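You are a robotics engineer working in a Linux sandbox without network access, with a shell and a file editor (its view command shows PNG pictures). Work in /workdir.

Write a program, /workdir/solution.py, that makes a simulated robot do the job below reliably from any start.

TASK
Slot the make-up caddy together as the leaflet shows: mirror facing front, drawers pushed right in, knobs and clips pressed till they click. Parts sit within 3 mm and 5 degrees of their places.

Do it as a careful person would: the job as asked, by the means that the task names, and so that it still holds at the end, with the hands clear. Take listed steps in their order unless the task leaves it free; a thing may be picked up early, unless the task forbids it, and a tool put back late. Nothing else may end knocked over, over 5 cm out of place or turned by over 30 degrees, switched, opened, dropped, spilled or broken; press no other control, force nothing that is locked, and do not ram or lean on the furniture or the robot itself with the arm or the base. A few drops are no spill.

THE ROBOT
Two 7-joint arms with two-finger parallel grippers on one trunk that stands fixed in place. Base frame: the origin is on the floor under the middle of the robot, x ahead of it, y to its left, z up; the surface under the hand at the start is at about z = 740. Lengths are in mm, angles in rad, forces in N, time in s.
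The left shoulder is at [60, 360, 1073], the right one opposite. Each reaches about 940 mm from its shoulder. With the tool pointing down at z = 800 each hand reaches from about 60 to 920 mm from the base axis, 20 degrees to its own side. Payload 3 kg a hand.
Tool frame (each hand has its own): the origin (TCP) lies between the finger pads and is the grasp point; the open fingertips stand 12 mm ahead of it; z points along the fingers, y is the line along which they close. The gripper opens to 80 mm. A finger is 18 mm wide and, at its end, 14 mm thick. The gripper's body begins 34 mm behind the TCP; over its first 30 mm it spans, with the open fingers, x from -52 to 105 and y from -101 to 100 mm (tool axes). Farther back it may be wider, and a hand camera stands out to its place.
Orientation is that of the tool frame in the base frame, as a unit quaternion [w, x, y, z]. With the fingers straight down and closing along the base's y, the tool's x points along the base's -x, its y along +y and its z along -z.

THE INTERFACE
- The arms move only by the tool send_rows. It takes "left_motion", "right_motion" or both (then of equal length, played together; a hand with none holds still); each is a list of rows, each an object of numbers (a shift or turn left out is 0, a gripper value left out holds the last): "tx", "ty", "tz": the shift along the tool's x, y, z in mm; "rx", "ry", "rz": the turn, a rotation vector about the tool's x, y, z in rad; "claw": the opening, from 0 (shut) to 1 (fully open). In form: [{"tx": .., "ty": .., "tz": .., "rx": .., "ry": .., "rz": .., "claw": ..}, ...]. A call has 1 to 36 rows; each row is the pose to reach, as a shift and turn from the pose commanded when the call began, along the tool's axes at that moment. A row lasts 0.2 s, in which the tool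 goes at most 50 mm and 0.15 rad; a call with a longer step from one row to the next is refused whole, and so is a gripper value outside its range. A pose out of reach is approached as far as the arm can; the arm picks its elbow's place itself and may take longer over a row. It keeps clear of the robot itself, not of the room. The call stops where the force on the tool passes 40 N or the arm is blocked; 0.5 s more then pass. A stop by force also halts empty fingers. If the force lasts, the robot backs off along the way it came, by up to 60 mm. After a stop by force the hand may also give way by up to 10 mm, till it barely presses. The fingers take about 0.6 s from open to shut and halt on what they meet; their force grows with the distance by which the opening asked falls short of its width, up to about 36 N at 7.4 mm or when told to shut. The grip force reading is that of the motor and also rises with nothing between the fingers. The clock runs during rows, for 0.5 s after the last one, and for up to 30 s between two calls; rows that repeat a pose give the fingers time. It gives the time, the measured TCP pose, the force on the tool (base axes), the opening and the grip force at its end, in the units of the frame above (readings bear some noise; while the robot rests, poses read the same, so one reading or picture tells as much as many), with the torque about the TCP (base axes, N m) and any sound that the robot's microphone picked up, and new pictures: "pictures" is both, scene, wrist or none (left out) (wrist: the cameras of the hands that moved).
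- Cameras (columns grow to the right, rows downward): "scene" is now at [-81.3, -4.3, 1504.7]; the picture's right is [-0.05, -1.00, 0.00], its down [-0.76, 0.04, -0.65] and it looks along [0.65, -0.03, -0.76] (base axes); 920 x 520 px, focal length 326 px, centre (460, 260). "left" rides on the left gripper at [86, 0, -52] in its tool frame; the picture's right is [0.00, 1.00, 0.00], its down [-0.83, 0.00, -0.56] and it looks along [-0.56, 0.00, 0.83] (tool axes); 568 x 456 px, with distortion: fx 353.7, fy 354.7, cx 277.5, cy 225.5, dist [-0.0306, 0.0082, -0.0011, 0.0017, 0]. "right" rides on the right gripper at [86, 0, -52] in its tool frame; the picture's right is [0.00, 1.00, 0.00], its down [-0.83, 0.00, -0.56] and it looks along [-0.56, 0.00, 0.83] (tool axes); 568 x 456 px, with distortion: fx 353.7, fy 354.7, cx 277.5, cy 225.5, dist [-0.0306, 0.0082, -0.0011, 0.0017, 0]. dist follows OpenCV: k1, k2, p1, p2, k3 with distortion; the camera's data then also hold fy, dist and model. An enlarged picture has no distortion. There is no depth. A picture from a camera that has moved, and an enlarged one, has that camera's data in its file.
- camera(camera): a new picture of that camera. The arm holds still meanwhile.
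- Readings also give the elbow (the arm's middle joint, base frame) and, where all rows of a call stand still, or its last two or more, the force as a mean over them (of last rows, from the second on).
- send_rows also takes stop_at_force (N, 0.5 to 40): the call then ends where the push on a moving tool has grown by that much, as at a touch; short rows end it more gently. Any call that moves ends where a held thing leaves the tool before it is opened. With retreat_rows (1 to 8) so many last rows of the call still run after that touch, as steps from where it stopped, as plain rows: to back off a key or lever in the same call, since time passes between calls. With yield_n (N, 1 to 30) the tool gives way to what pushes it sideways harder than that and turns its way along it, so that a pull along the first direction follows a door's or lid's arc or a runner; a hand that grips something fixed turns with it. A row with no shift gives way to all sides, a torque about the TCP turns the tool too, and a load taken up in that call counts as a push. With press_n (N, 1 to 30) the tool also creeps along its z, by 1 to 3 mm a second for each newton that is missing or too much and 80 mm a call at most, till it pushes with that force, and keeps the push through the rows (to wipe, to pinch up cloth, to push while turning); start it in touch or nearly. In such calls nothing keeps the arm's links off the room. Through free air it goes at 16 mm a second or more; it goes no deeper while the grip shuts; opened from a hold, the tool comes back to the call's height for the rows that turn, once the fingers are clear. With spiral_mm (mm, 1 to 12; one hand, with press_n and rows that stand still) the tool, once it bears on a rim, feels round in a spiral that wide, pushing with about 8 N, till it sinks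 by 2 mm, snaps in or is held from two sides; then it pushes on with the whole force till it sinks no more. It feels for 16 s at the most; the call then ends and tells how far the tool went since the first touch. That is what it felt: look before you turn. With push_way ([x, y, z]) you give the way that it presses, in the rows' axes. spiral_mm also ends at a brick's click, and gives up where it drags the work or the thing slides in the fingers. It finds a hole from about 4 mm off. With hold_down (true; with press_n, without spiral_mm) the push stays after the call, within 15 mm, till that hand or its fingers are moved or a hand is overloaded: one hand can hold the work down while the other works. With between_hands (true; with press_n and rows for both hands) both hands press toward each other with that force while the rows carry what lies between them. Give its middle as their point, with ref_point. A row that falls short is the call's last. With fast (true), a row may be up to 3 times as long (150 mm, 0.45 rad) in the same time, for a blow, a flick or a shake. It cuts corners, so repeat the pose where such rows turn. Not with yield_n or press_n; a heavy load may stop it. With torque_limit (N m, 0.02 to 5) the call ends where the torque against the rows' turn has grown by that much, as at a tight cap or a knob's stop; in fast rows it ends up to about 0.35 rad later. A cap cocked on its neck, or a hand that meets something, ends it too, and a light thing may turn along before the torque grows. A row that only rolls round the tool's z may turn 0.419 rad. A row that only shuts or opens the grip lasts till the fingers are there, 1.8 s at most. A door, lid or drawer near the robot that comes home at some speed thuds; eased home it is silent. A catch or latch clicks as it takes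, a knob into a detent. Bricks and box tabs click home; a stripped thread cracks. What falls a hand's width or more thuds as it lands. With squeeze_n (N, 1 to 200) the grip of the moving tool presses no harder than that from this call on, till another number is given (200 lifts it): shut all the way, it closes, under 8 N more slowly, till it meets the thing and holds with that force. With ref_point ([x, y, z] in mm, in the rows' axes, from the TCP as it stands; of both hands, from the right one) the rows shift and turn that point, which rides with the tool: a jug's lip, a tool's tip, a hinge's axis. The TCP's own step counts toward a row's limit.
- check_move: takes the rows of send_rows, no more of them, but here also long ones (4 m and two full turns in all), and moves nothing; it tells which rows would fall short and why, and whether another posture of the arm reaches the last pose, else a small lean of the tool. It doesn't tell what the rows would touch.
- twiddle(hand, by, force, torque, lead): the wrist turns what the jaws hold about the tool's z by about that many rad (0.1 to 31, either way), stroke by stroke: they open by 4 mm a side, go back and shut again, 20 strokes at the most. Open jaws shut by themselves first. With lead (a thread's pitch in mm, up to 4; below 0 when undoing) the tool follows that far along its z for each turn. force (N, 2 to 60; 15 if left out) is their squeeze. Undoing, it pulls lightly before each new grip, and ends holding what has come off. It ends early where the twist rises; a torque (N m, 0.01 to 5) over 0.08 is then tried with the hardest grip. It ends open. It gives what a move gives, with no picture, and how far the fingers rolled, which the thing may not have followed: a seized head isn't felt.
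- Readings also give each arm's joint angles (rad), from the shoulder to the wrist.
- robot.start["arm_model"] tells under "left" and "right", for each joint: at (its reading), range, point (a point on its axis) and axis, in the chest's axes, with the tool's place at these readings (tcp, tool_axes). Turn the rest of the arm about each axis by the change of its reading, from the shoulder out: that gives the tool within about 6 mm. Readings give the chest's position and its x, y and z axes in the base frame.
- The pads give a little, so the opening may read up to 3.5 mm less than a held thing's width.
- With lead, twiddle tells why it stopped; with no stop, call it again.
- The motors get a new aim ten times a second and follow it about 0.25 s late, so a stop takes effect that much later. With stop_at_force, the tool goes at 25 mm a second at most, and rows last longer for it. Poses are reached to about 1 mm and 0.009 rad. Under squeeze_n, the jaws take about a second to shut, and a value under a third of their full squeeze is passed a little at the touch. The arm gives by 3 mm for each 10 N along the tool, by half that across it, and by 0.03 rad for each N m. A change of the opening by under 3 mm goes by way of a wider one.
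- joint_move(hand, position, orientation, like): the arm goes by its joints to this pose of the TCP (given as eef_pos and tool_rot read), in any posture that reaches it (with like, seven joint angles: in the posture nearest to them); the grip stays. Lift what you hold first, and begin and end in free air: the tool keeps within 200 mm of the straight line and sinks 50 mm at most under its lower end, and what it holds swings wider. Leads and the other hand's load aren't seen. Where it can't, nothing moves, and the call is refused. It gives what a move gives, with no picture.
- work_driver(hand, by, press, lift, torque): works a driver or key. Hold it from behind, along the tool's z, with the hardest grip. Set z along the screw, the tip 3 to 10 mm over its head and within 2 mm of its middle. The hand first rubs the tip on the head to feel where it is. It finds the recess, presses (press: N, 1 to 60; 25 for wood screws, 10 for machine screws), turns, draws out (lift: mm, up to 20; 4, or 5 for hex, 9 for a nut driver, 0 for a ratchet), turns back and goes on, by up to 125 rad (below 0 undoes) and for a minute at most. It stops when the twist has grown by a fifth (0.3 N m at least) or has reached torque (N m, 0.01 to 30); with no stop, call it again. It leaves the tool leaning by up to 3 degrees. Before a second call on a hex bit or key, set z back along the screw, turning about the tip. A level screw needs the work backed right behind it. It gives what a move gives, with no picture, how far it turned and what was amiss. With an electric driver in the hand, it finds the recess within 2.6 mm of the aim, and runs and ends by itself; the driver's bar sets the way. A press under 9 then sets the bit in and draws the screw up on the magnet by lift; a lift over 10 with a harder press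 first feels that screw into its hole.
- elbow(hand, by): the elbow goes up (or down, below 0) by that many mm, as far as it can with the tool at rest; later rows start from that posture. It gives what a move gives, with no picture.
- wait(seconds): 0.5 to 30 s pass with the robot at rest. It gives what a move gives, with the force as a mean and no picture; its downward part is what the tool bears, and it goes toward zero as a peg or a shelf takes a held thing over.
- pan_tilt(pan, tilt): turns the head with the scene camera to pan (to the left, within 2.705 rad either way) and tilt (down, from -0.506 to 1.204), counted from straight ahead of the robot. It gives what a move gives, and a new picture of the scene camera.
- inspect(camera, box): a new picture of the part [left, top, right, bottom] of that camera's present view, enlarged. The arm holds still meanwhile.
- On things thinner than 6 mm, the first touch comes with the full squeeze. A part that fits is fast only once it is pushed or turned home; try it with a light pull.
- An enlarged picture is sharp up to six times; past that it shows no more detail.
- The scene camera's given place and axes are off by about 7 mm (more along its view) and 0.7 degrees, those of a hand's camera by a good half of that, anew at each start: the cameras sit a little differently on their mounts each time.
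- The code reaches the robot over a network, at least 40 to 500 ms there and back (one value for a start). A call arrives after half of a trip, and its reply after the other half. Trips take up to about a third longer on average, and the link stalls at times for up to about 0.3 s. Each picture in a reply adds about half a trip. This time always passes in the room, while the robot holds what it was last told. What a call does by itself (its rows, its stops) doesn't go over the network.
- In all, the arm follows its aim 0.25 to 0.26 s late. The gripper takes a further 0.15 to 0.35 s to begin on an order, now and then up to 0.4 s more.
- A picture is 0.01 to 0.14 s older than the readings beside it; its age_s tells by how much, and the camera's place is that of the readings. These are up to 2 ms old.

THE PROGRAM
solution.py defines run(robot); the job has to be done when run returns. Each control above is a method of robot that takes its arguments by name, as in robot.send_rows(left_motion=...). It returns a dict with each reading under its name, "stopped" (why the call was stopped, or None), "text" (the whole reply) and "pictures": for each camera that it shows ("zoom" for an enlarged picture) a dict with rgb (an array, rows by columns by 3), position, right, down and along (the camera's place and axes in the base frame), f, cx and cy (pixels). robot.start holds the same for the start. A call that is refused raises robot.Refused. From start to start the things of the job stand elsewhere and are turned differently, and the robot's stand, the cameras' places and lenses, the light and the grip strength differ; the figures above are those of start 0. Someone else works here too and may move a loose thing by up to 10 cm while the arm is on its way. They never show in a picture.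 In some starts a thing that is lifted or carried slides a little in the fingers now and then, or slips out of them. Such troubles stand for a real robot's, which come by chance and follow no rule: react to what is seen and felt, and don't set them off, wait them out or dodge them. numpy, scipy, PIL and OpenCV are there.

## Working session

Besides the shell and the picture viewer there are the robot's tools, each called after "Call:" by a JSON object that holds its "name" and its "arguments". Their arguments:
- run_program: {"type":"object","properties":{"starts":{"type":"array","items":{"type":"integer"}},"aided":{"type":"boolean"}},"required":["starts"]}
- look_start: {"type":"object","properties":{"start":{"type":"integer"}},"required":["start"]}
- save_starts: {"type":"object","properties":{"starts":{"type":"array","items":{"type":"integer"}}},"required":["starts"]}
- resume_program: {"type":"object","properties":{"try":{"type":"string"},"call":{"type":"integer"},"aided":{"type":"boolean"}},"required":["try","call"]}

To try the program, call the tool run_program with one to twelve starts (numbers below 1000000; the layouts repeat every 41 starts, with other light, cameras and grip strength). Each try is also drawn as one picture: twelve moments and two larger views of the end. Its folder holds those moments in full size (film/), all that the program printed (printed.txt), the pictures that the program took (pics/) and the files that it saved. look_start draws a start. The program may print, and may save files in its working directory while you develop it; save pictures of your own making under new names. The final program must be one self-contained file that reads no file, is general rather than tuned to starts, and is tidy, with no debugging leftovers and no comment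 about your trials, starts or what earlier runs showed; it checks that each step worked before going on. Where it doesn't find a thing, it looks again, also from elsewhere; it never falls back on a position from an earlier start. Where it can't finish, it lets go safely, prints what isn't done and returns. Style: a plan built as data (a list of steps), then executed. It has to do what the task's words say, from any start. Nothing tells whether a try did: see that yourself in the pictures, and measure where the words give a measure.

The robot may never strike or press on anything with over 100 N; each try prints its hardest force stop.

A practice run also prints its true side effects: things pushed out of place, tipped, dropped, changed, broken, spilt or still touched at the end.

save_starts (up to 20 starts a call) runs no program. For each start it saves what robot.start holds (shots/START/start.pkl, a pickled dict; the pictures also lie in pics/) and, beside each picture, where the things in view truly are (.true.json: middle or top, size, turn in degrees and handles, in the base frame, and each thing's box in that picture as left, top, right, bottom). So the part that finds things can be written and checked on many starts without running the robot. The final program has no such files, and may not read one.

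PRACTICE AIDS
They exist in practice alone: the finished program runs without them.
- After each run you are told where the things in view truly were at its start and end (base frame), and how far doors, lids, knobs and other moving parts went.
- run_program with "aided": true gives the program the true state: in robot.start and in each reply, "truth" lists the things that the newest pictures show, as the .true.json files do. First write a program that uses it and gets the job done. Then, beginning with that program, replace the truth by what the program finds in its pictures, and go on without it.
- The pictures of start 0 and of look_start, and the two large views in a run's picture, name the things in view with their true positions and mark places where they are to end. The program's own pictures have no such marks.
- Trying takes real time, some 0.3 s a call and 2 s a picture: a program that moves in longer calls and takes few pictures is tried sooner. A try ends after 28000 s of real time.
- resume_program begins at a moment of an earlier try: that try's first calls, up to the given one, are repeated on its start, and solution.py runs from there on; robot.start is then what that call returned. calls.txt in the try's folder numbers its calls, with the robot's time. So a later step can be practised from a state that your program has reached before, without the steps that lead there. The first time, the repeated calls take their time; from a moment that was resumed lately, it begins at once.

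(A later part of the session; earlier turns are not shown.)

```bash
cd /workdir && cat src/00*.py src/10_frames.py src/20_shapes.py
```

```text
"""Slots the make-up caddy together with two arms.

Every part has a small solid model. The models are fitted to the edges in the
camera pictures, and the same models tell which grasps, views and paths are free.
Lengths are in mm, forces in N, and angles in degrees unless they are joint angles.
The caddy's frame has x to the right as seen from its front, y to its rear and
z = 0 on top of its base.
"""
import copy
import itertools
from contextlib import contextmanager
from dataclasses import dataclass, replace

import cv2
import numpy as np
from scipy.optimize import least_squares
from scipy.spatial.transform import Rotation


class Trouble(Exception):
    """A step did not go as planned."""


class Refusal(Trouble):
    """The robot would not make a move."""


# ---------------------------------------------------------------------- frames

def frame(x=0., y=0., z=0., rx=0., ry=0., rz=0.):
    """A 4x4 pose, turned about the fixed x, y and z axes in that order."""
    pose = np.eye(4)
    pose[:3, :3] = Rotation.from_euler('xyz', [rx, ry, rz], degrees=True).as_matrix()
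    pose[:3, 3] = x, y, z
    return pose


def unit(v):
    v = np.asarray(v, float)
    return v / np.maximum(np.linalg.norm(v, axis=-1, keepdims=True), 1e-12)


def aim(origin, z_axis, y_axis):
    """The pose at origin with the given z axis, and its y axis nearest to the given one."""
    z = unit(z_axis)
    x = unit(np.cross(y_axis, z))
    pose = np.eye(4)
    pose[:3] = np.column_stack([x, np.cross(z, x), z, origin])
    return pose


def inv(pose):
    return np.linalg.inv(pose)


def place(pose, points):
    """Points of a frame (or of each of several frames) in the frame's parent."""
    return np.asarray(points, float) @ np.swapaxes(pose[..., :3, :3], -1, -2) + (
        pose[:3, 3] if pose.ndim == 2 else pose[..., None, :3, 3])


def twist(step):
    """The pose (or poses) for a shift and a rotation vector in degrees."""
    step = np.asarray(step, float)
    pose = np.broadcast_to(np.eye(4), step.shape[:-1] + (4, 4)).copy()
    pose[..., :3, :3] = Rotation.from_rotvec(step[..., 3:], degrees=True).as_matrix()
    pose[..., :3, 3] = step[..., :3]
    return pose


def untwist(pose):
    turn = Rotation.from_matrix(pose[..., :3, :3]).as_rotvec(degrees=True)
    return np.concatenate([pose[..., :3, 3], turn], axis=-1)


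def gap(a, b):
    """Distance and angle between two poses."""
    step = untwist(inv(a) @ b)
    return np.linalg.norm(step[:3]), np.linalg.norm(step[3:])


def between(a, b, mm, degrees=10.):
    """Poses on the straight way from a (left out) to b, in steps of at most that size."""
    length, angle = gap(a, b)
    count = int(max(1, np.ceil(length / mm), np.ceil(angle / degrees)))
    return a @ twist(np.arange(1, count + 1)[:, None] / count * untwist(inv(a) @ b))


def shifted(pose, by):
    """The pose moved along its parent's axes."""
    return frame(*by) @ pose


def raised(pose, by):
    return shifted(pose, (0, 0, by))


def heading(pose):
    return np.degrees(np.arctan2(pose[1, 0], pose[0, 0]))


def backed(tool, by):
    """The tool's pose drawn back along its fingers."""
    return tool @ frame(z=-by)


def padded(points, margin):
    return np.vstack([points + margin * step for step in np.r_[np.eye(3), -np.eye(3)]])


# ---------------------------------------------------------------------- solids

def rectangle(x0, x1, y0, y1, cut=0.):
    """The corners of a rectangle, anticlockwise; cut takes that much off each corner."""
    if not cut:
        return [(x0, y0), (x1, y0), (x1, y1), (x0, y1)]
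    return [(x0, y0 + cut), (x0 + cut, y0), (x1 - cut, y0), (x1, y0 + cut),
            (x1, y1 - cut), (x1 - cut, y1), (x0 + cut, y1), (x0, y1 - cut)]


def rounded(x0, x1, y0, y1, radius):
    corners = [(x1 - radius, y1 - radius), (x0 + radius, y1 - radius),
               (x0 + radius, y0 + radius), (x1 - radius, y0 + radius)]
    return [(x + radius * np.cos(a), y + radius * np.sin(a)) for k, (x, y) in enumerate(corners)
            for a in np.radians(90 * k + np.linspace(0, 90, 5))]


def spaced(a, b, step):
    """Points spread evenly between a and b, half a step off both."""
    count = max(1, int(round(np.linalg.norm(np.subtract(b, a)) / step)))
    return np.add(a, (np.arange(count)[:, None] + .5) / count * np.subtract(b, a))


def thinned(items, most):
    return items[np.linspace(0, len(items) - 1, min(most, len(items))).astype(int)]


class Outline:
    """A polygon (anticlockwise) with holes, and a map of the distance to it."""
    CELL = .25

    def __init__(self, outer, holes=()):
        self.loops = [np.array(outer, float)] + [np.array(hole, float)[::-1] for hole in holes]
        self.low, self.high = self.loops[0].min(0), self.loops[0].max(0)
        self.map = None
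        self.plain = not holes and len(outer) == 4 and all(
            (np.isin(corner, [self.low, self.high])).all() for corner in self.loops[0])
        if not self.plain:
            columns, rows = np.ceil((self.high - self.low + 20) / self.CELL).astype(int)
            inside = np.zeros((rows, columns), np.uint8)
            cv2.fillPoly(inside, [np.int32((loop - self.low + 10) / self.CELL * 16) for loop in self.loops],
                         1, shift=4)
            within = cv2.distanceTransform(inside, cv2.DIST_L2, 5)
            without = cv2.distanceTransform(1 - inside, cv2.DIST_L2, 5)
            self.map = (without - within + inside) * self.CELL

    def distance(self, xy):
        if self.plain:
            return box_distance(np.maximum(self.low - xy, xy - self.high))
        near = np.clip(xy, self.low - 9, self.high + 9)
        cell = ((near - self.low + 10) / self.CELL + .5).astype(int)
        value, beyond = self.map[cell[..., 1], cell[..., 0]], np.linalg.norm(xy - near, axis=-1)
        return np.where(beyond > 0, np.sqrt(value ** 2 + beyond ** 2 + 18 * beyond), value)

    def sides(self):
        """Each side's two ends, its outward normal and that of the side before it."""
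        for loop in self.loops:
            ends = np.roll(loop, -1, 0)
            normals = unit((ends - loop)[:, ::-1] * [1, -1])
            yield from zip(loop, ends, normals, np.roll(normals, 1, 0))


def box_distance(excess):
    """Signed distance to a box, from how far a point lies outside it along each axis."""
    return np.linalg.norm(np.maximum(excess, 0), axis=-1) + np.minimum(excess.max(-1), 0)


def edge(a, b, one, other, hollow=False):
    """Samples of an edge: place, direction, the two faces' normals, is it sharp, is it hollow."""
    rest = np.r_[unit(np.subtract(b, a)), one, other, np.dot(one, other) < .8 or one is other, hollow]
    return [np.r_[point, rest] for point in spaced(a, b, 2.5)]


class Prism:
    """An outline drawn out along the z axis of the given pose."""

    def __init__(self, outer, z0, z1, holes=(), pose=np.eye(4)):
        self.outline, self.z0, self.z1 = Outline(outer, holes), z0, z1
        self.pose, self.back = pose, inv(pose)
        self.low, self.high = np.r_[self.outline.low, z0], np.r_[self.outline.high, z1]

    def distance(self, local):
        along = np.maximum(self.z0 - local[..., 2], local[..., 2] - self.z1)
        return box_distance(np.stack([self.outline.distance(local[..., :2]), along], -1))

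    def edges(self):
        rows = []
        for a, b, normal, before in self.outline.sides():
            for z, face in ((self.z0, (0, 0, -1)), (self.z1, (0, 0, 1))):
                rows += edge((*a, z), (*b, z), (*normal, 0), face)
            hollow = before[0] * normal[1] < before[1] * normal[0]
            rows += edge((*a, self.z0), (*a, self.z1), (*normal, 0), (*before, 0), hollow)
        return rows

    def skin(self, step):
        rim = np.vstack([np.vstack([a, spaced(a, b, step)]) for a, b, _, _ in self.outline.sides()])
        grid = np.stack(np.meshgrid(*[spaced([a], [b], step)[:, 0] for a, b in
                                      zip(self.outline.low, self.outline.high)]), -1).reshape(-1, 2)
        grid = grid[self.outline.distance(grid) < 0]
        levels = np.linspace(self.z0, self.z1, int(np.ceil((self.z1 - self.z0) / step)) + 1)
        layers = [(rim, z) for z in levels] + [(grid, self.z0), (grid, self.z1)]
        return np.vstack([np.c_[xy, np.full(len(xy), z)] for xy, z in layers])


class Turned:
    """A profile of (radius, z), from the bottom up, spun about the z axis."""
    pose = back = np.eye(4)

    def __init__(self, profile):
        self.profile = np.array(profile, float)
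        self.outline = Outline(np.vstack([self.profile, self.profile[::-1] * [-1, 1]]))
        (radius, z1), z0 = self.outline.high, self.outline.low[1]
        self.low, self.high = np.array([-radius, -radius, z0]), np.array([radius, radius, z1])

    def distance(self, local):
        return self.outline.distance(np.stack([np.hypot(local[..., 0], local[..., 1]), local[..., 2]], -1))

    def edges(self):
        def spun(rz, angle):
            return np.array([rz[0] * np.cos(angle), rz[0] * np.sin(angle), rz[1]])
        rows, half = [], np.pi / 20
        for a, b, normal, before in list(self.outline.sides())[:len(self.profile)]:
            hollow = before[0] * normal[1] < before[1] * normal[0]
            for angle in np.arange(20) * 2 * half:
                rows += edge(spun(a / [np.cos(half), 1], angle - half), spun(a / [np.cos(half), 1], angle + half),
                             spun(normal, angle), spun(before, angle), hollow)
                if b[0] > 0 and abs(normal[0]) > .3:
                    rows += edge(spun(a, angle), spun(b, angle), spun(normal, angle - half), spun(normal, angle + half))
        return rows

    def skin(self, step):
        rz = np.vstack([self.profile] + [spaced(a, b, step) for a, b in zip(self.profile, self.profile[1:])])
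        return np.vstack([np.c_[rz[:, :1] * [np.cos(a), np.sin(a)], rz[:, 1]] for a in np.arange(12) * np.pi / 6])


class Balls:
    pose = back = np.eye(4)

    def __init__(self, centres, radii):
        self.centres, self.radii = centres, radii
        self.low, self.high = (centres - radii[:, None]).min(0), (centres + radii[:, None]).max(0)

    def distance(self, local):
        return (np.linalg.norm(local[..., None, :] - self.centres, axis=-1) - self.radii).min(-1)


UPRIGHT = frame(rx=90)      # lays an outline into the x-z plane; its z is then the part's -y


def block(x0, x1, y0, y1, z0, z1):
    return Prism(rectangle(x0, x1, y0, y1), z0, z1)


def board(outline, thickness=5.):
    return Prism(outline, -thickness / 2, thickness / 2, pose=UPRIGHT)


def marking(loop, z, pose=np.eye(4)):
    """The edges of something drawn on, or cut into, a face that looks along the pose's z."""
    face = pose[:3, 2]
    corners = place(pose, [(*xy, z) for xy in loop])
    return [row for a, b in zip(corners, np.roll(corners, -1, 0)) for row in edge(a, b, face, face)]


class Shape:
    """Solids and markings that make up one rigid thing. rests are the ways in which it lies on the table,
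    each a pose and the range of turns about the vertical that look different."""

    def __init__(self, colour, solids, markings=(), rests=(), step=4.):
        self.colour, self.solids, self.rests = colour, solids, rests
        corners = np.vstack([place(s.pose, list(itertools.product(*zip(s.low, s.high)))) for s in solids])
        self.low, self.high = corners.min(0), corners.max(0)
        self.middle, self.size = (self.low + self.high) / 2, np.linalg.norm(self.high - self.low)
        self.edges, self.skin = np.zeros((0, 14)), None
        if step:
            self.skin = np.vstack([place(s.pose, s.skin(step)) for s in solids])
        if colour:
            tables = [np.array(rows) for rows in markings]
            for solid in solids:
                table = np.array(solid.edges())
                table[:, :12] = (table[:, :12].reshape(-1, 4, 3) @ solid.pose[:3, :3].T).reshape(-1, 12)
                table[:, :3] += solid.pose[:3, 3]
                tables.append(table)
            self.edges = np.vstack(tables)

    def nearness(self, points, within):
        """The distance from each point to the shape, capped at within."""
        result = np.full(len(points), float(within))
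        near = np.flatnonzero(((points > self.low - within) & (points < self.high + within)).all(1))
        for solid in self.solids if len(near) else ():
            result[near] = np.minimum(result[near], solid.distance(place(solid.back, points[near])))
        return result

    def hides(self, points, eye):
        """Which of the points the shape hides from an eye at that place."""
        hidden = np.zeros(len(points), bool)
        for solid in self.solids:
            start = place(solid.back, points)
            way = unit(place(solid.back, eye) - start) + 1e-9
            a, b = (solid.low - start) / way, (solid.high - start) / way
            enter = np.maximum(np.minimum(a, b).max(1), 0)
            leave = np.minimum(np.maximum(a, b).min(1), np.linalg.norm(place(solid.back, eye) - start, axis=1))
            cross = np.flatnonzero(leave > enter + .3)
            if len(cross):
                along = enter[cross, None] + (leave - enter)[cross, None] * np.linspace(.02, .98, 24)
                depth = solid.distance(start[cross, None] + along[..., None] * way[cross, None])
                hidden[cross[depth.min(1) < -.2]] = True
        return hidden


class Body:
    """A shape somewhere in the room, by itself or riding on a parent."""

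    def __init__(self, name, shape, pose=None, parent=None):
        self.name, self.shape, self.parent, self.local = name, shape, parent, pose

    @property
    def pose(self):
        return self.local if self.parent is None else self.parent.pose @ self.local

    @pose.setter
    def pose(self, pose):
        self.local = pose if self.parent is None else inv(self.parent.pose) @ pose

    @property
    def known(self):
        return self.local is not None and getattr(self.parent, 'known', True)

    @property
    def middle(self):
        return place(self.pose, self.shape.middle)

    @property
    def points(self):
        return place(self.pose, thinned(self.shape.skin, 400))

    def ride_on(self, parent):
        pose, self.parent = self.pose, parent
        self.pose = pose


def room_for(points, poses, obstacles, within):
    """How near the points, carried to each of the poses, come to the obstacles, up to within."""
    reach = np.linalg.norm(points, axis=1).max() + within
    result = np.full(len(poses), float(within))
    for body in obstacles:
        local = inv(body.pose) @ poses
        near = np.flatnonzero(body.shape.nearness(local[:, :3, 3], reach) < reach)
        if len(near):
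            found = body.shape.nearness(place(local[near], points).reshape(-1, 3), within)
            result[near] = np.minimum(result[near], found.reshape(len(near), -1).min(1))
    return result


# ---------------------------------------------------------------------- the kit

def tab(x0, x1):
    return [(x0, 0), (x0, -5), (x0 + 1.5, -7.5), (x1 - 1.5, -7.5), (x1, -5), (x1, 0)]


def notch(x, mouth, end, half=2.9):
    """A notch with a flared mouth, as met on the way anticlockwise round a board."""
    s = 1 if end < mouth else -1
    side = [(half + 2, mouth), (half, mouth - 4 * s), (half, end)]
    return [(x + s * dx, z) for dx, z in side] + [(x - s * dx, z) for dx, z in side[::-1]]


def post_wall(rail_side):
    outline = [(-58, 0), *tab(-36, 24), (58, 0), (58, 87), (56, 89), *notch(47, 89, 42), (33.6, 89),
               (29.8, 125), (29.8, 159), (28.3, 160.5), *notch(20, 160.5, 138), (11.3, 160.5), (9.8, 159),
               (9.8, 125), (6, 89), (-24, 89), (-24, 93.5), (-25.5, 95.8), (-42.5, 95.8), (-44, 93.5),
               (-44, 89), (-56, 89), (-58, 87)]
    return Shape('white', [board(outline), block(-50, 42, *sorted([2.5 * rail_side, 7.5 * rail_side]), 38.8, 43.8)])


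def pocket_board(top_line, notch_top):
    return Shape('pink', [board([(-36, 0), *tab(-26, 14), *notch(26, 0, notch_top), (36, 0), *top_line])])


def arch(half, shoulder, top):
    return [(half * np.cos(a), shoulder + (top - shoulder) * np.sin(a)) for a in np.linspace(0, np.pi, 17)]


ARROW = [(-10, -15), (10, -15), (10, -33), (25, -33), (0, -55), (-25, -33), (-10, -33)]
BASE = Shape('white', [block(-126, 126, -64, 64, -12, 0)], [marking(ARROW, 0)], [(frame(z=12), 360)])
RIGHT_POST_WALL, LEFT_POST_WALL = post_wall(1), post_wall(-1)
SIDE_WALL = Shape('white', [board([
    (-58, 0), *tab(-36, 24), (58, 0), (58, 80), (55, 84), *notch(47, 84, 41.5), (35, 84), (25, 80.5),
    (4.9, 67), *notch(0, 66, 31.5)[1:-1], (-4.9, 64), (-20, 58),
    (-41.1, 48), *notch(-46, 46, 21.5)[1:-1], (-50.9, 45), (-55, 45), (-58, 42)])])
BACK_BOARD = Shape('pink', [board([
    (-123.5, 0), *[p for x in (-113.5, -48.5, 48.5, 113.5) for p in notch(x, 0, 42.5)],
    (123.5, 0), (123.5, 81), (120.5, 84), (-120.5, 84), (-123.5, 81)])])
DIVIDER = pocket_board([(36, 61), (33, 64), (-36, 64)], 32.4)
POCKET_FRONT = pocket_board([(36, 41), (33, 44), (9.5, 44), (1, 37), (-13.5, 37), (-21.5, 44), (-36, 44)], 22.4)
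SHELF = Shape('pink', [Prism(rectangle(-45.5, 45.5, -47.5, 47.5), 0, 5,
                             [rounded(8, 33, -22, 22, 3), rounded(-33, -8, -22, 22, 3)])],
              rests=[(frame(z=16), 180), (frame(), 180)])
WINDOW_BOARD = Shape('white', [Prism(
    [(-60, -50.75), (60, -50.75), (60, 11), (45.5, 11), (45.5, 50.75), (-45.5, 50.75), (-45.5, 11), (-60, 11)], 0, 5,
    [rounded(-27, 27, -29, 31, 3), rectangle(45.7, 51.3, -37.3, -16.7), rectangle(-51.3, -45.7, -37.3, -16.7)])],
    rests=[(frame(z=16), 360), (frame(), 360)])
DRAWER = Shape('purple', [Prism(rectangle(-45, 45, -50, 50), 0, 37, [rectangle(-41.5, 41.5, -45, 46.5)]),
                          block(-41.5, 41.5, -45, 46.5, 0, 3)],
               [marking(rectangle(-3.2, 3.2, 15.3, 21.7), 50, UPRIGHT)], [(frame(), 360)])
MIRROR = Shape('purple', [board([
    (-42.3, 7), (-35.3, 0), (35.3, 0), (42.3, 7), (42.3, 26), (56, 26), (56, 38), (42.3, 38),
    *arch(42.3, 46, 74), (-42.3, 38), (-56, 38), (-56, 26), (-42.3, 26)])],
    [marking([(-36, 16.5), (36, 16.5), *arch(36, 45, 67)], 3, UPRIGHT)])
KNOB = Shape('brass', [Turned([(1.3, -6), (2, -4.5), (2, 0), (6, 0), (6, 1), (3, 1.2), (3, 6.5), (7, 9),
                               (7, 14.5), (5.5, 16)])], step=2,
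             rests=[(frame(z=22), 1), (frame(z=16, rx=180), 1), (frame(z=6.5, ry=88), 360)])
CLIP = Shape('brass', [block(-12, 12, -5, 5, 0, 12.7)], rests=[(frame(), 180)], step=2)
CUP = Shape('teal', [Prism(rounded(-24, 24, -19, 19, 6), 0, 100, [rounded(-21, 21, -16, 16, 3)])],
            rests=[(frame(), 180)])


def rack(length, width):
    return Shape('brown', [block(-length / 2, length / 2, -width / 2, width / 2, 0, 22)], step=8)


STAND = Shape('brown', [block(-54, 54, -123, 123, 0, 3)], step=8)

# The racks are screwed down together. Their frame lies on the table under the back board,
# with x away from the robot. Each rack is listed with the parts that stand in it.
RACKS = [
    ('wall rack', rack(134, 160), frame(-215, 250), [
        ('right post wall', RIGHT_POST_WALL, frame(0, -63, 13.5)), ('left post wall', LEFT_POST_WALL, frame(0, -21, 13.5)),
        ('right side wall', SIDE_WALL, frame(0, 21, 13.5)), ('left side wall', SIDE_WALL, frame(0, 63, 13.5))]),
    ('pocket rack', rack(126, 194), frame(-47, 267), [
        ('right pocket front', POCKET_FRONT, frame(-45, -48, 13.5, rz=-90)),
        ('left pocket front', POCKET_FRONT, frame(-45, 48, 13.5, rz=90)),
        ('right divider', DIVIDER, frame(0, -48, 13.5, rz=-90)), ('left divider', DIVIDER, frame(0, 48, 13.5, rz=90)),
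        ('mirror', MIRROR, frame(44, 0, 6, rz=-90))]),
    ('back rack', rack(80, 270), frame(-22, 0), [('back board', BACK_BOARD, frame(22, 0, 6, rz=-90))]),
    ('stand', STAND, frame(-67, -284), [])]

# What the hands keep away from, in the racks' frame.
SURROUNDINGS = [
    ('table', block(-580, 400, -490, 1500, -60, 0)),
    ('room wall', block(-900, 600, -700, -490, -700, 1200)),
    ('leaflet', Prism([(24, 0), (400, 0), (400, 260), (173, 260)], -1200, 260, pose=UPRIGHT)),
    ('other things', block(-330, 400, 545, 1500, 0, 90))]
WORK_AREA = (-575, 20), (-485, 520)cat: 'src/00*.py': No such file or directory
```

```bash
cd /workdir && cat src/30_vision.py
```

```text
# ---------------------------------------------------------------------- seeing

# log(red / green) and log(blue / green) of each material
TINTS = {'white': (.04, .03), 'table': (.13, -.32), 'pink': (.40, .06), 'purple': (.16, .34),
         'teal': (-.55, -.10), 'brown': (.40, -.52), 'brass': (.22, -.75)}
DIRECTIONS = 8
VIEW_PLAY = (.25, .25, .25, .04, .04, .04)


class View:
    """An undistorted picture with its camera's pose (x right, y down, z ahead)."""

    def __init__(self, picture, pose, screens=(), cast=(0, 0)):
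        self.pose, self.screens = pose, screens
        self.focal, self.centre = picture['f'], np.array([picture['cx'], picture['cy']])
        self.rgb = picture['rgb']
        self.image = cv2.GaussianBlur(self.rgb.astype(np.float32), (0, 0), .9)
        self.size = np.array(self.image.shape[1::-1])
        logs = np.log(self.image + 2)
        self.tint = logs[..., [0, 2]] - logs[..., [1]] - np.float32(cast)
        self.material = np.argmin([((self.tint - np.float32(t)) ** 2).sum(-1) for t in TINTS.values()], 0)
        self.edge_maps = {}

    def project(self, points):
        """Pixels and depths of points in the room."""
        local = place(inv(self.pose), points)
        depth = np.maximum(local[..., 2], 1.)
        return local[..., :2] / depth[..., None] * self.focal + self.centre, depth

    def holds(self, pixels, border=4):
        return ((pixels >= border) & (pixels < self.size - border)).all(-1)

    def look_up(self, image, pixels, *layer):
        cell = np.clip(pixels + .5, 0, self.size - 1).astype(int)
        return image[(*layer, cell[..., 1], cell[..., 0])]

    def on_level(self, pixels, z):
        """Where the rays through the pixels meet the level z."""
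        flat = (np.asarray(pixels, float) - self.centre) / self.focal
        rays = np.concatenate([flat, np.ones_like(flat[..., :1])], -1) @ self.pose[:3, :3].T
        return self.pose[:3, 3] + rays * (z - self.pose[2, 3]) / np.minimum(rays[..., 2:], -1e-3)

    def mask(self, colour):
        return (self.material == list(TINTS).index(colour)) & (self.image.max(-1) > 22)

    def edge_map(self, colour):
        """For each direction, how many pixels it is to the next such edge beside that colour."""
        if colour not in self.edge_maps:
            logs = np.log(self.image + 25)
            dx, dy = (np.int16(cv2.Sobel(logs, cv2.CV_32F, *d) * 250) for d in ((1, 0), (0, 1)))
            edges = (cv2.Canny(dx, dy, 22, 45, L2gradient=True) > 0) & (
                cv2.dilate(np.uint8(self.mask(colour)), np.ones((7, 7))) > 0)
            dx, dy = np.float32(dx), np.float32(dy)
            across = np.arctan2(2 * (dx * dy).sum(-1), (dx * dx - dy * dy).sum(-1)) / (2 * np.pi) * DIRECTIONS
            off = [abs((across - k + DIRECTIONS / 2) % DIRECTIONS - DIRECTIONS / 2) for k in range(DIRECTIONS)]
            self.edge_maps[colour] = np.stack([
                cv2.distanceTransform(np.uint8(~(edges & (o < 1))), cv2.DIST_L2, 3) for o in off])
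        return self.edge_maps[colour]

    def across(self, points, directions):
        """Pixels, depths, and the normals in the picture, of edge samples."""
        pixels, depth = self.project(points)
        along = unit(self.project(points + directions * .1)[0] - pixels)
        return pixels, depth, along[:, ::-1] * [-1, 1]

    def nearest_edge(self, pixels, normals, reach):
        """How far along its normal each pixel's likeliest edge is, and how clear it is (0 to 1)."""
        steps = np.arange(-np.ceil(reach) - 1.5, np.ceil(reach) + 1.6, .5)
        profile = 0
        for aside in (-1.5, 0, 1.5):
            at = np.float32((pixels + aside * normals[:, ::-1] * [1, -1])[:, None] + steps[:, None] * normals[:, None])
            profile = profile + cv2.remap(self.image, at, None, cv2.INTER_CUBIC, borderMode=cv2.BORDER_REPLICATE) / 3
        slope = np.linalg.norm(profile[:, 2:] - profile[:, :-2], axis=2)
        slope /= .02 * profile.mean((1, 2))[:, None] + 1.2
        before, here, after, steps = slope[:, :-2], slope[:, 1:-1], slope[:, 2:], steps[2:-2]
        clear = here ** 2 / (here ** 2 + 1) * ((here >= before) & (here >= after) & (here > .5))
        best = (np.arange(len(pixels)), (clear * here ** .25 * np.exp(-(steps / reach) ** 2)).argmax(1))
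        bend = np.minimum(before[best] - 2 * here[best] + after[best], -1e-6)
        return steps[best[1]] + .25 * np.clip((before[best] - after[best]) / bend, -2, 2), clear[best]

    def unhidden(self, points, scene):
        seen = self.holds(self.project(points)[0])
        return seen & ~hidden_from(self.pose[:3, 3], points, [*scene, *self.screens], seen)

    def edges_of(self, bodies, scene):
        """Places and directions of the bodies' edges that the picture should show."""
        found = []
        for body in bodies:
            table, pose = body.shape.edges, body.pose
            sight = unit(place(inv(pose), self.pose[:3, 3]) - table[:, :3])
            least, most = np.sort([(table[:, k:k + 3] * sight).sum(1) for k in (6, 9)], 0)
            shown = np.where(table[:, 12] > 0, most > .18, (most > 0) & (least <= 0))
            shown &= ((least > 0) | (table[:, 13] == 0)) & (abs((table[:, 3:6] * sight).sum(1)) < .95)
            found.append(np.c_[place(pose, table[shown, :3]), table[shown, 3:6] @ pose[:3, :3].T])
        found = np.vstack(found)
        found = found[self.unhidden(found[:, :3], scene)]
        return found[:, :3], found[:, 3:]

    def skin_of(self, bodies, scene):
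        """Points on the bodies that the picture should show, and the number of each one's material."""
        points = [body.points for body in bodies]
        kinds = np.repeat([list(TINTS).index(body.shape.colour) for body in bodies], [len(p) for p in points])
        seen = self.unhidden(np.vstack(points), scene)
        return np.vstack(points)[seen], kinds[seen]


def hidden_from(eye, points, bodies, asked=True):
    hidden = np.zeros(len(points), bool)
    for body in bodies:
        rest, back = np.flatnonzero(asked & ~hidden), inv(body.pose)
        if len(rest):
            hidden[rest] = body.shape.hides(place(back, points[rest]), place(back, eye))
    return hidden


class Guess:
    """Bodies that move as one with the first, and how far off (mm, degrees) they may be along an anchor's axes."""

    def __init__(self, bodies, spread, anchor=None):
        self.bodies, self.spread = bodies, np.array(spread, float)
        self.anchor = frame(*bodies[0].middle) if anchor is None else anchor
        self.first = [body.pose for body in bodies]
        self.step, self.support, self.seen = np.zeros(6), 0., 0

    def motion(self, step):
        return self.anchor @ twist(step) @ inv(self.anchor)

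    def settle_at(self, step):
        self.step = step
        for body, pose in zip(self.bodies, self.first):
            body.pose = self.motion(step) @ pose


def search(guess, views, scene, tries=600, rounds=6):
    """Moves a guess to where edges and colours match best within its spread, and returns that match."""
    clues = []
    for view in views:
        points, directions = (thinned(part, 220) for part in view.edges_of(guess.bodies, scene))
        if len(points) > 5:
            normals = view.across(points, directions)[2]
            kinds = np.round(np.arctan2(normals[:, 1], normals[:, 0]) / np.pi * DIRECTIONS).astype(int) % DIRECTIONS
            skin, materials = (thinned(part, 80) for part in view.skin_of(guess.bodies, scene))
            maps = [view.edge_map(colour) for colour in {body.shape.colour for body in guess.bodies}]
            clues.append((view, points, kinds, np.bincount(kinds)[kinds] ** -.5, np.min(maps, 0), skin, materials))
    if not clues:
        return 0.

    def match(steps, tolerance):
        motions, total = guess.motion(steps) @ inv(guess.motion(guess.step)), 0
        for view, points, kinds, weights, edge_map, skin, materials in clues:
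            pixels, depth = view.project(place(motions, points))
            off = view.look_up(edge_map, pixels, kinds) / np.maximum(tolerance * view.focal / depth, 1.2)
            total = total + np.where(view.holds(pixels), 1 / (1 + off ** 2), .3) @ weights / weights.sum()
            if len(skin):
                total += .4 * (view.look_up(view.material, view.project(place(motions, skin))[0]) == materials).mean(1)
        return total / len(clues) - .004 * ((steps / guess.spread) ** 2).sum(1)

    dice = np.random.default_rng(0)
    best, spread = guess.step[None], guess.spread
    tolerance = max(.35 * spread[:3].max(), .6)
    for _ in range(rounds):
        steps = np.vstack([best, best[dice.integers(len(best), size=tries)] + dice.normal(size=(tries, 6)) * spread])
        scores = match(steps, tolerance)
        best = steps[np.argsort(-scores)[:tries // 30]]
        spread, tolerance = spread * .55, max(tolerance * .6, .4)
    guess.settle_at(best[0])
    return scores.max()


def refine(guesses, views, scene):
    """Fits the guesses to the edges in all views at once; each view may be a little off as well."""
    spreads = np.array([guess.spread for guess in guesses] + [VIEW_PLAY] * len(views))
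    state = np.array([guess.step for guess in guesses] + [np.zeros(6)] * len(views))
    first = [view.pose for view in views]

    def pull(gradient, points, pose):
        turn = np.cross(points - pose[:3, 3], gradient) * np.radians(1)
        return np.c_[gradient @ pose[:3, :3], turn @ pose[:3, :3]]

    for reach in (4, 3, 2, 1.5):
        rows = []
        for (v, view), (g, guess) in itertools.product(enumerate(views), enumerate(guesses)):
            points, directions = view.edges_of(guess.bodies, scene)
            if not len(points):
                continue
            pixels, depth, normals = view.across(points, directions)
            offset, clear = view.nearest_edge(pixels, normals, reach)
            slant = ((pixels - view.centre) * normals).sum(1)
            gradient = np.c_[normals * view.focal, -slant] @ view.pose[:3, :3].T / depth[:, None]
            jacobian = np.zeros((len(points), *state.shape))
            jacobian[:, g] = pull(gradient, points, guess.anchor @ frame(*guess.step[:3]))
            jacobian[:, len(guesses) + v] = -pull(gradient, points, view.pose)
            noise = np.hypot(.4, .15 * view.focal / depth)
            rows.append((jacobian.reshape(len(points), -1) / noise[:, None], offset / noise, clear,
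                         np.full(len(points), g)))
        if not rows:
            break
        jacobian, offset, clear, owner = (np.concatenate(part) for part in zip(*rows))
        change, prior = np.zeros(state.size), spreads.ravel() ** -2.
        for slack in (reach, reach / 2, 1, 1):
            weight = .5 * clear / (1 + ((offset - jacobian @ change) / max(slack, 1)) ** 2)
            change = np.linalg.solve((jacobian.T * weight) @ jacobian + np.diag(prior),
                                     jacobian.T @ (weight * offset) - prior * state.ravel())
        state += change.reshape(state.shape)
        agrees = (clear > .3) & (abs(offset - jacobian @ change) < 2)
        for g, guess in enumerate(guesses):
            guess.settle_at(state[g])
            guess.seen = int((owner == g).sum())
            guess.support = agrees[owner == g].sum() / max(guess.seen, 8)
        for view, pose, step in zip(views, first, state[len(guesses):]):
            view.pose = pose @ twist(step)
    for view, pose in zip(views, first):
        view.pose = pose


def fit(guesses, views, scene):
    for guess in guesses:
        search(guess, views, scene)
    refine(guesses, views, scene)
    return min(guess.support for guess in guesses)


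def match_template(view, bodies, poses, allowed=None, most=240):
    """How well the picture's colours suit the bodies, with the first of them at each of the poses."""
    back = inv(bodies[0].pose)
    points = thinned(np.vstack([place(back, body.points) for body in bodies]), most)
    kinds = thinned(np.concatenate([[list(TINTS).index(b.shape.colour)] * len(b.points) for b in bodies]), most)
    material = view.material if allowed is None else np.where(allowed, view.material, -1)
    scores = []
    for some in np.array_split(poses, len(poses) // 2000 + 1):
        pixels = view.project(place(some, points))[0]
        scores.append(((view.look_up(material, pixels) == kinds) & view.holds(pixels, 0)).mean(1))
    return np.concatenate(scores)


def colour_match(view, body, allowed, scene):
    """How much of the body shows its colour, times how much of that colour round it the body explains."""
    skin = view.skin_of([body], scene)[0]
    around = view.project(padded(body.points, 4))[0]
    pixels = thinned(np.argwhere(allowed)[:, ::-1], 20000)
    hull = cv2.fillConvexPoly(np.zeros(allowed.shape, np.uint8), cv2.convexHull(np.int32(around)), 1)
    pixels = thinned(pixels[view.look_up(hull, pixels) > 0], 400)
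    if len(skin) < 10 or not len(pixels):
        return 0.
    explained = hidden_from(view.pose[:3, 3], view.on_level(pixels, body.points[:, 2].min() - 1), [body])
    return min(view.look_up(allowed, view.project(skin)[0]).mean() + .15, 1) * min(explained.mean() + .15, 1)


def find(group, view, others, level, inside):
    """Looks for the group's first body, at rest, among those pixels of its colour that the others don't explain.
    level is the table's; inside tells where to look at all. Returns how sure it is and the body's pose."""
    body, eye, before = group[0], view.pose[:3, 3], group[0].local
    shape = body.shape
    pixels = np.argwhere(view.mask(shape.colour)[::2, ::2])[:, ::-1] * 2
    alike = [other for other in others if other.shape.colour == shape.colour]
    pixels = pixels[~hidden_from(eye, view.on_level(pixels, level), alike + list(view.screens))]
    seeds = []
    for rest, turns in shape.rests:
        middle = place(rest, shape.middle)
        spots = view.on_level(pixels, level + middle[2])
        free = inside(spots)
        free &= ~hidden_from(eye, spots, others, free)
        allowed = np.zeros(view.material.shape, np.uint8)
        allowed[pixels[free, 1], pixels[free, 0]] = 1
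        allowed = cv2.morphologyEx(cv2.dilate(allowed, np.ones((3, 3))), cv2.MORPH_OPEN, np.ones((4, 4)))
        closed = np.argwhere(cv2.morphologyEx(allowed, cv2.MORPH_CLOSE, np.ones((41, 41))))
        if len(closed) < 20:
            continue
        spots = view.on_level(closed[np.random.default_rng(0).integers(len(closed), size=700), ::-1], level + middle[2])
        shifts = twist(np.c_[spots - [0, 0, middle[2]], np.zeros_like(spots)])
        poses = np.concatenate([shifts @ frame(rz=turn) @ frame(*-middle[:2]) @ rest for turn in range(0, turns, 12)])
        body.pose = poses[0]
        scores = match_template(view, [body], poses, allowed > 0, 80)
        for _ in range(8):
            seed = poses[scores.argmax()]
            if scores.max() > .4:
                seeds.append((seed, allowed > 0))
            apart = untwist(inv(seed) @ poses)
            scores[(np.linalg.norm(apart[:, :3], axis=1) < shape.size / 4) & (np.linalg.norm(apart[:, 3:], axis=1) < 30)] = 0
    best = 0., None
    for seed, allowed in seeds:
        body.pose = seed
        doubt = min(shape.size / 10, 6)
        guess = Guess(group, (doubt, doubt, .6, .5, .5, 5))
        search(guess, [view], others + group, tries=240, rounds=5)
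        refine([guess], [view], others + group)
        quality = guess.support * colour_match(view, body, allowed, others)
        best = max(best, (quality, body.pose), key=lambda result: result[0])
    body.local = before
    return best
```

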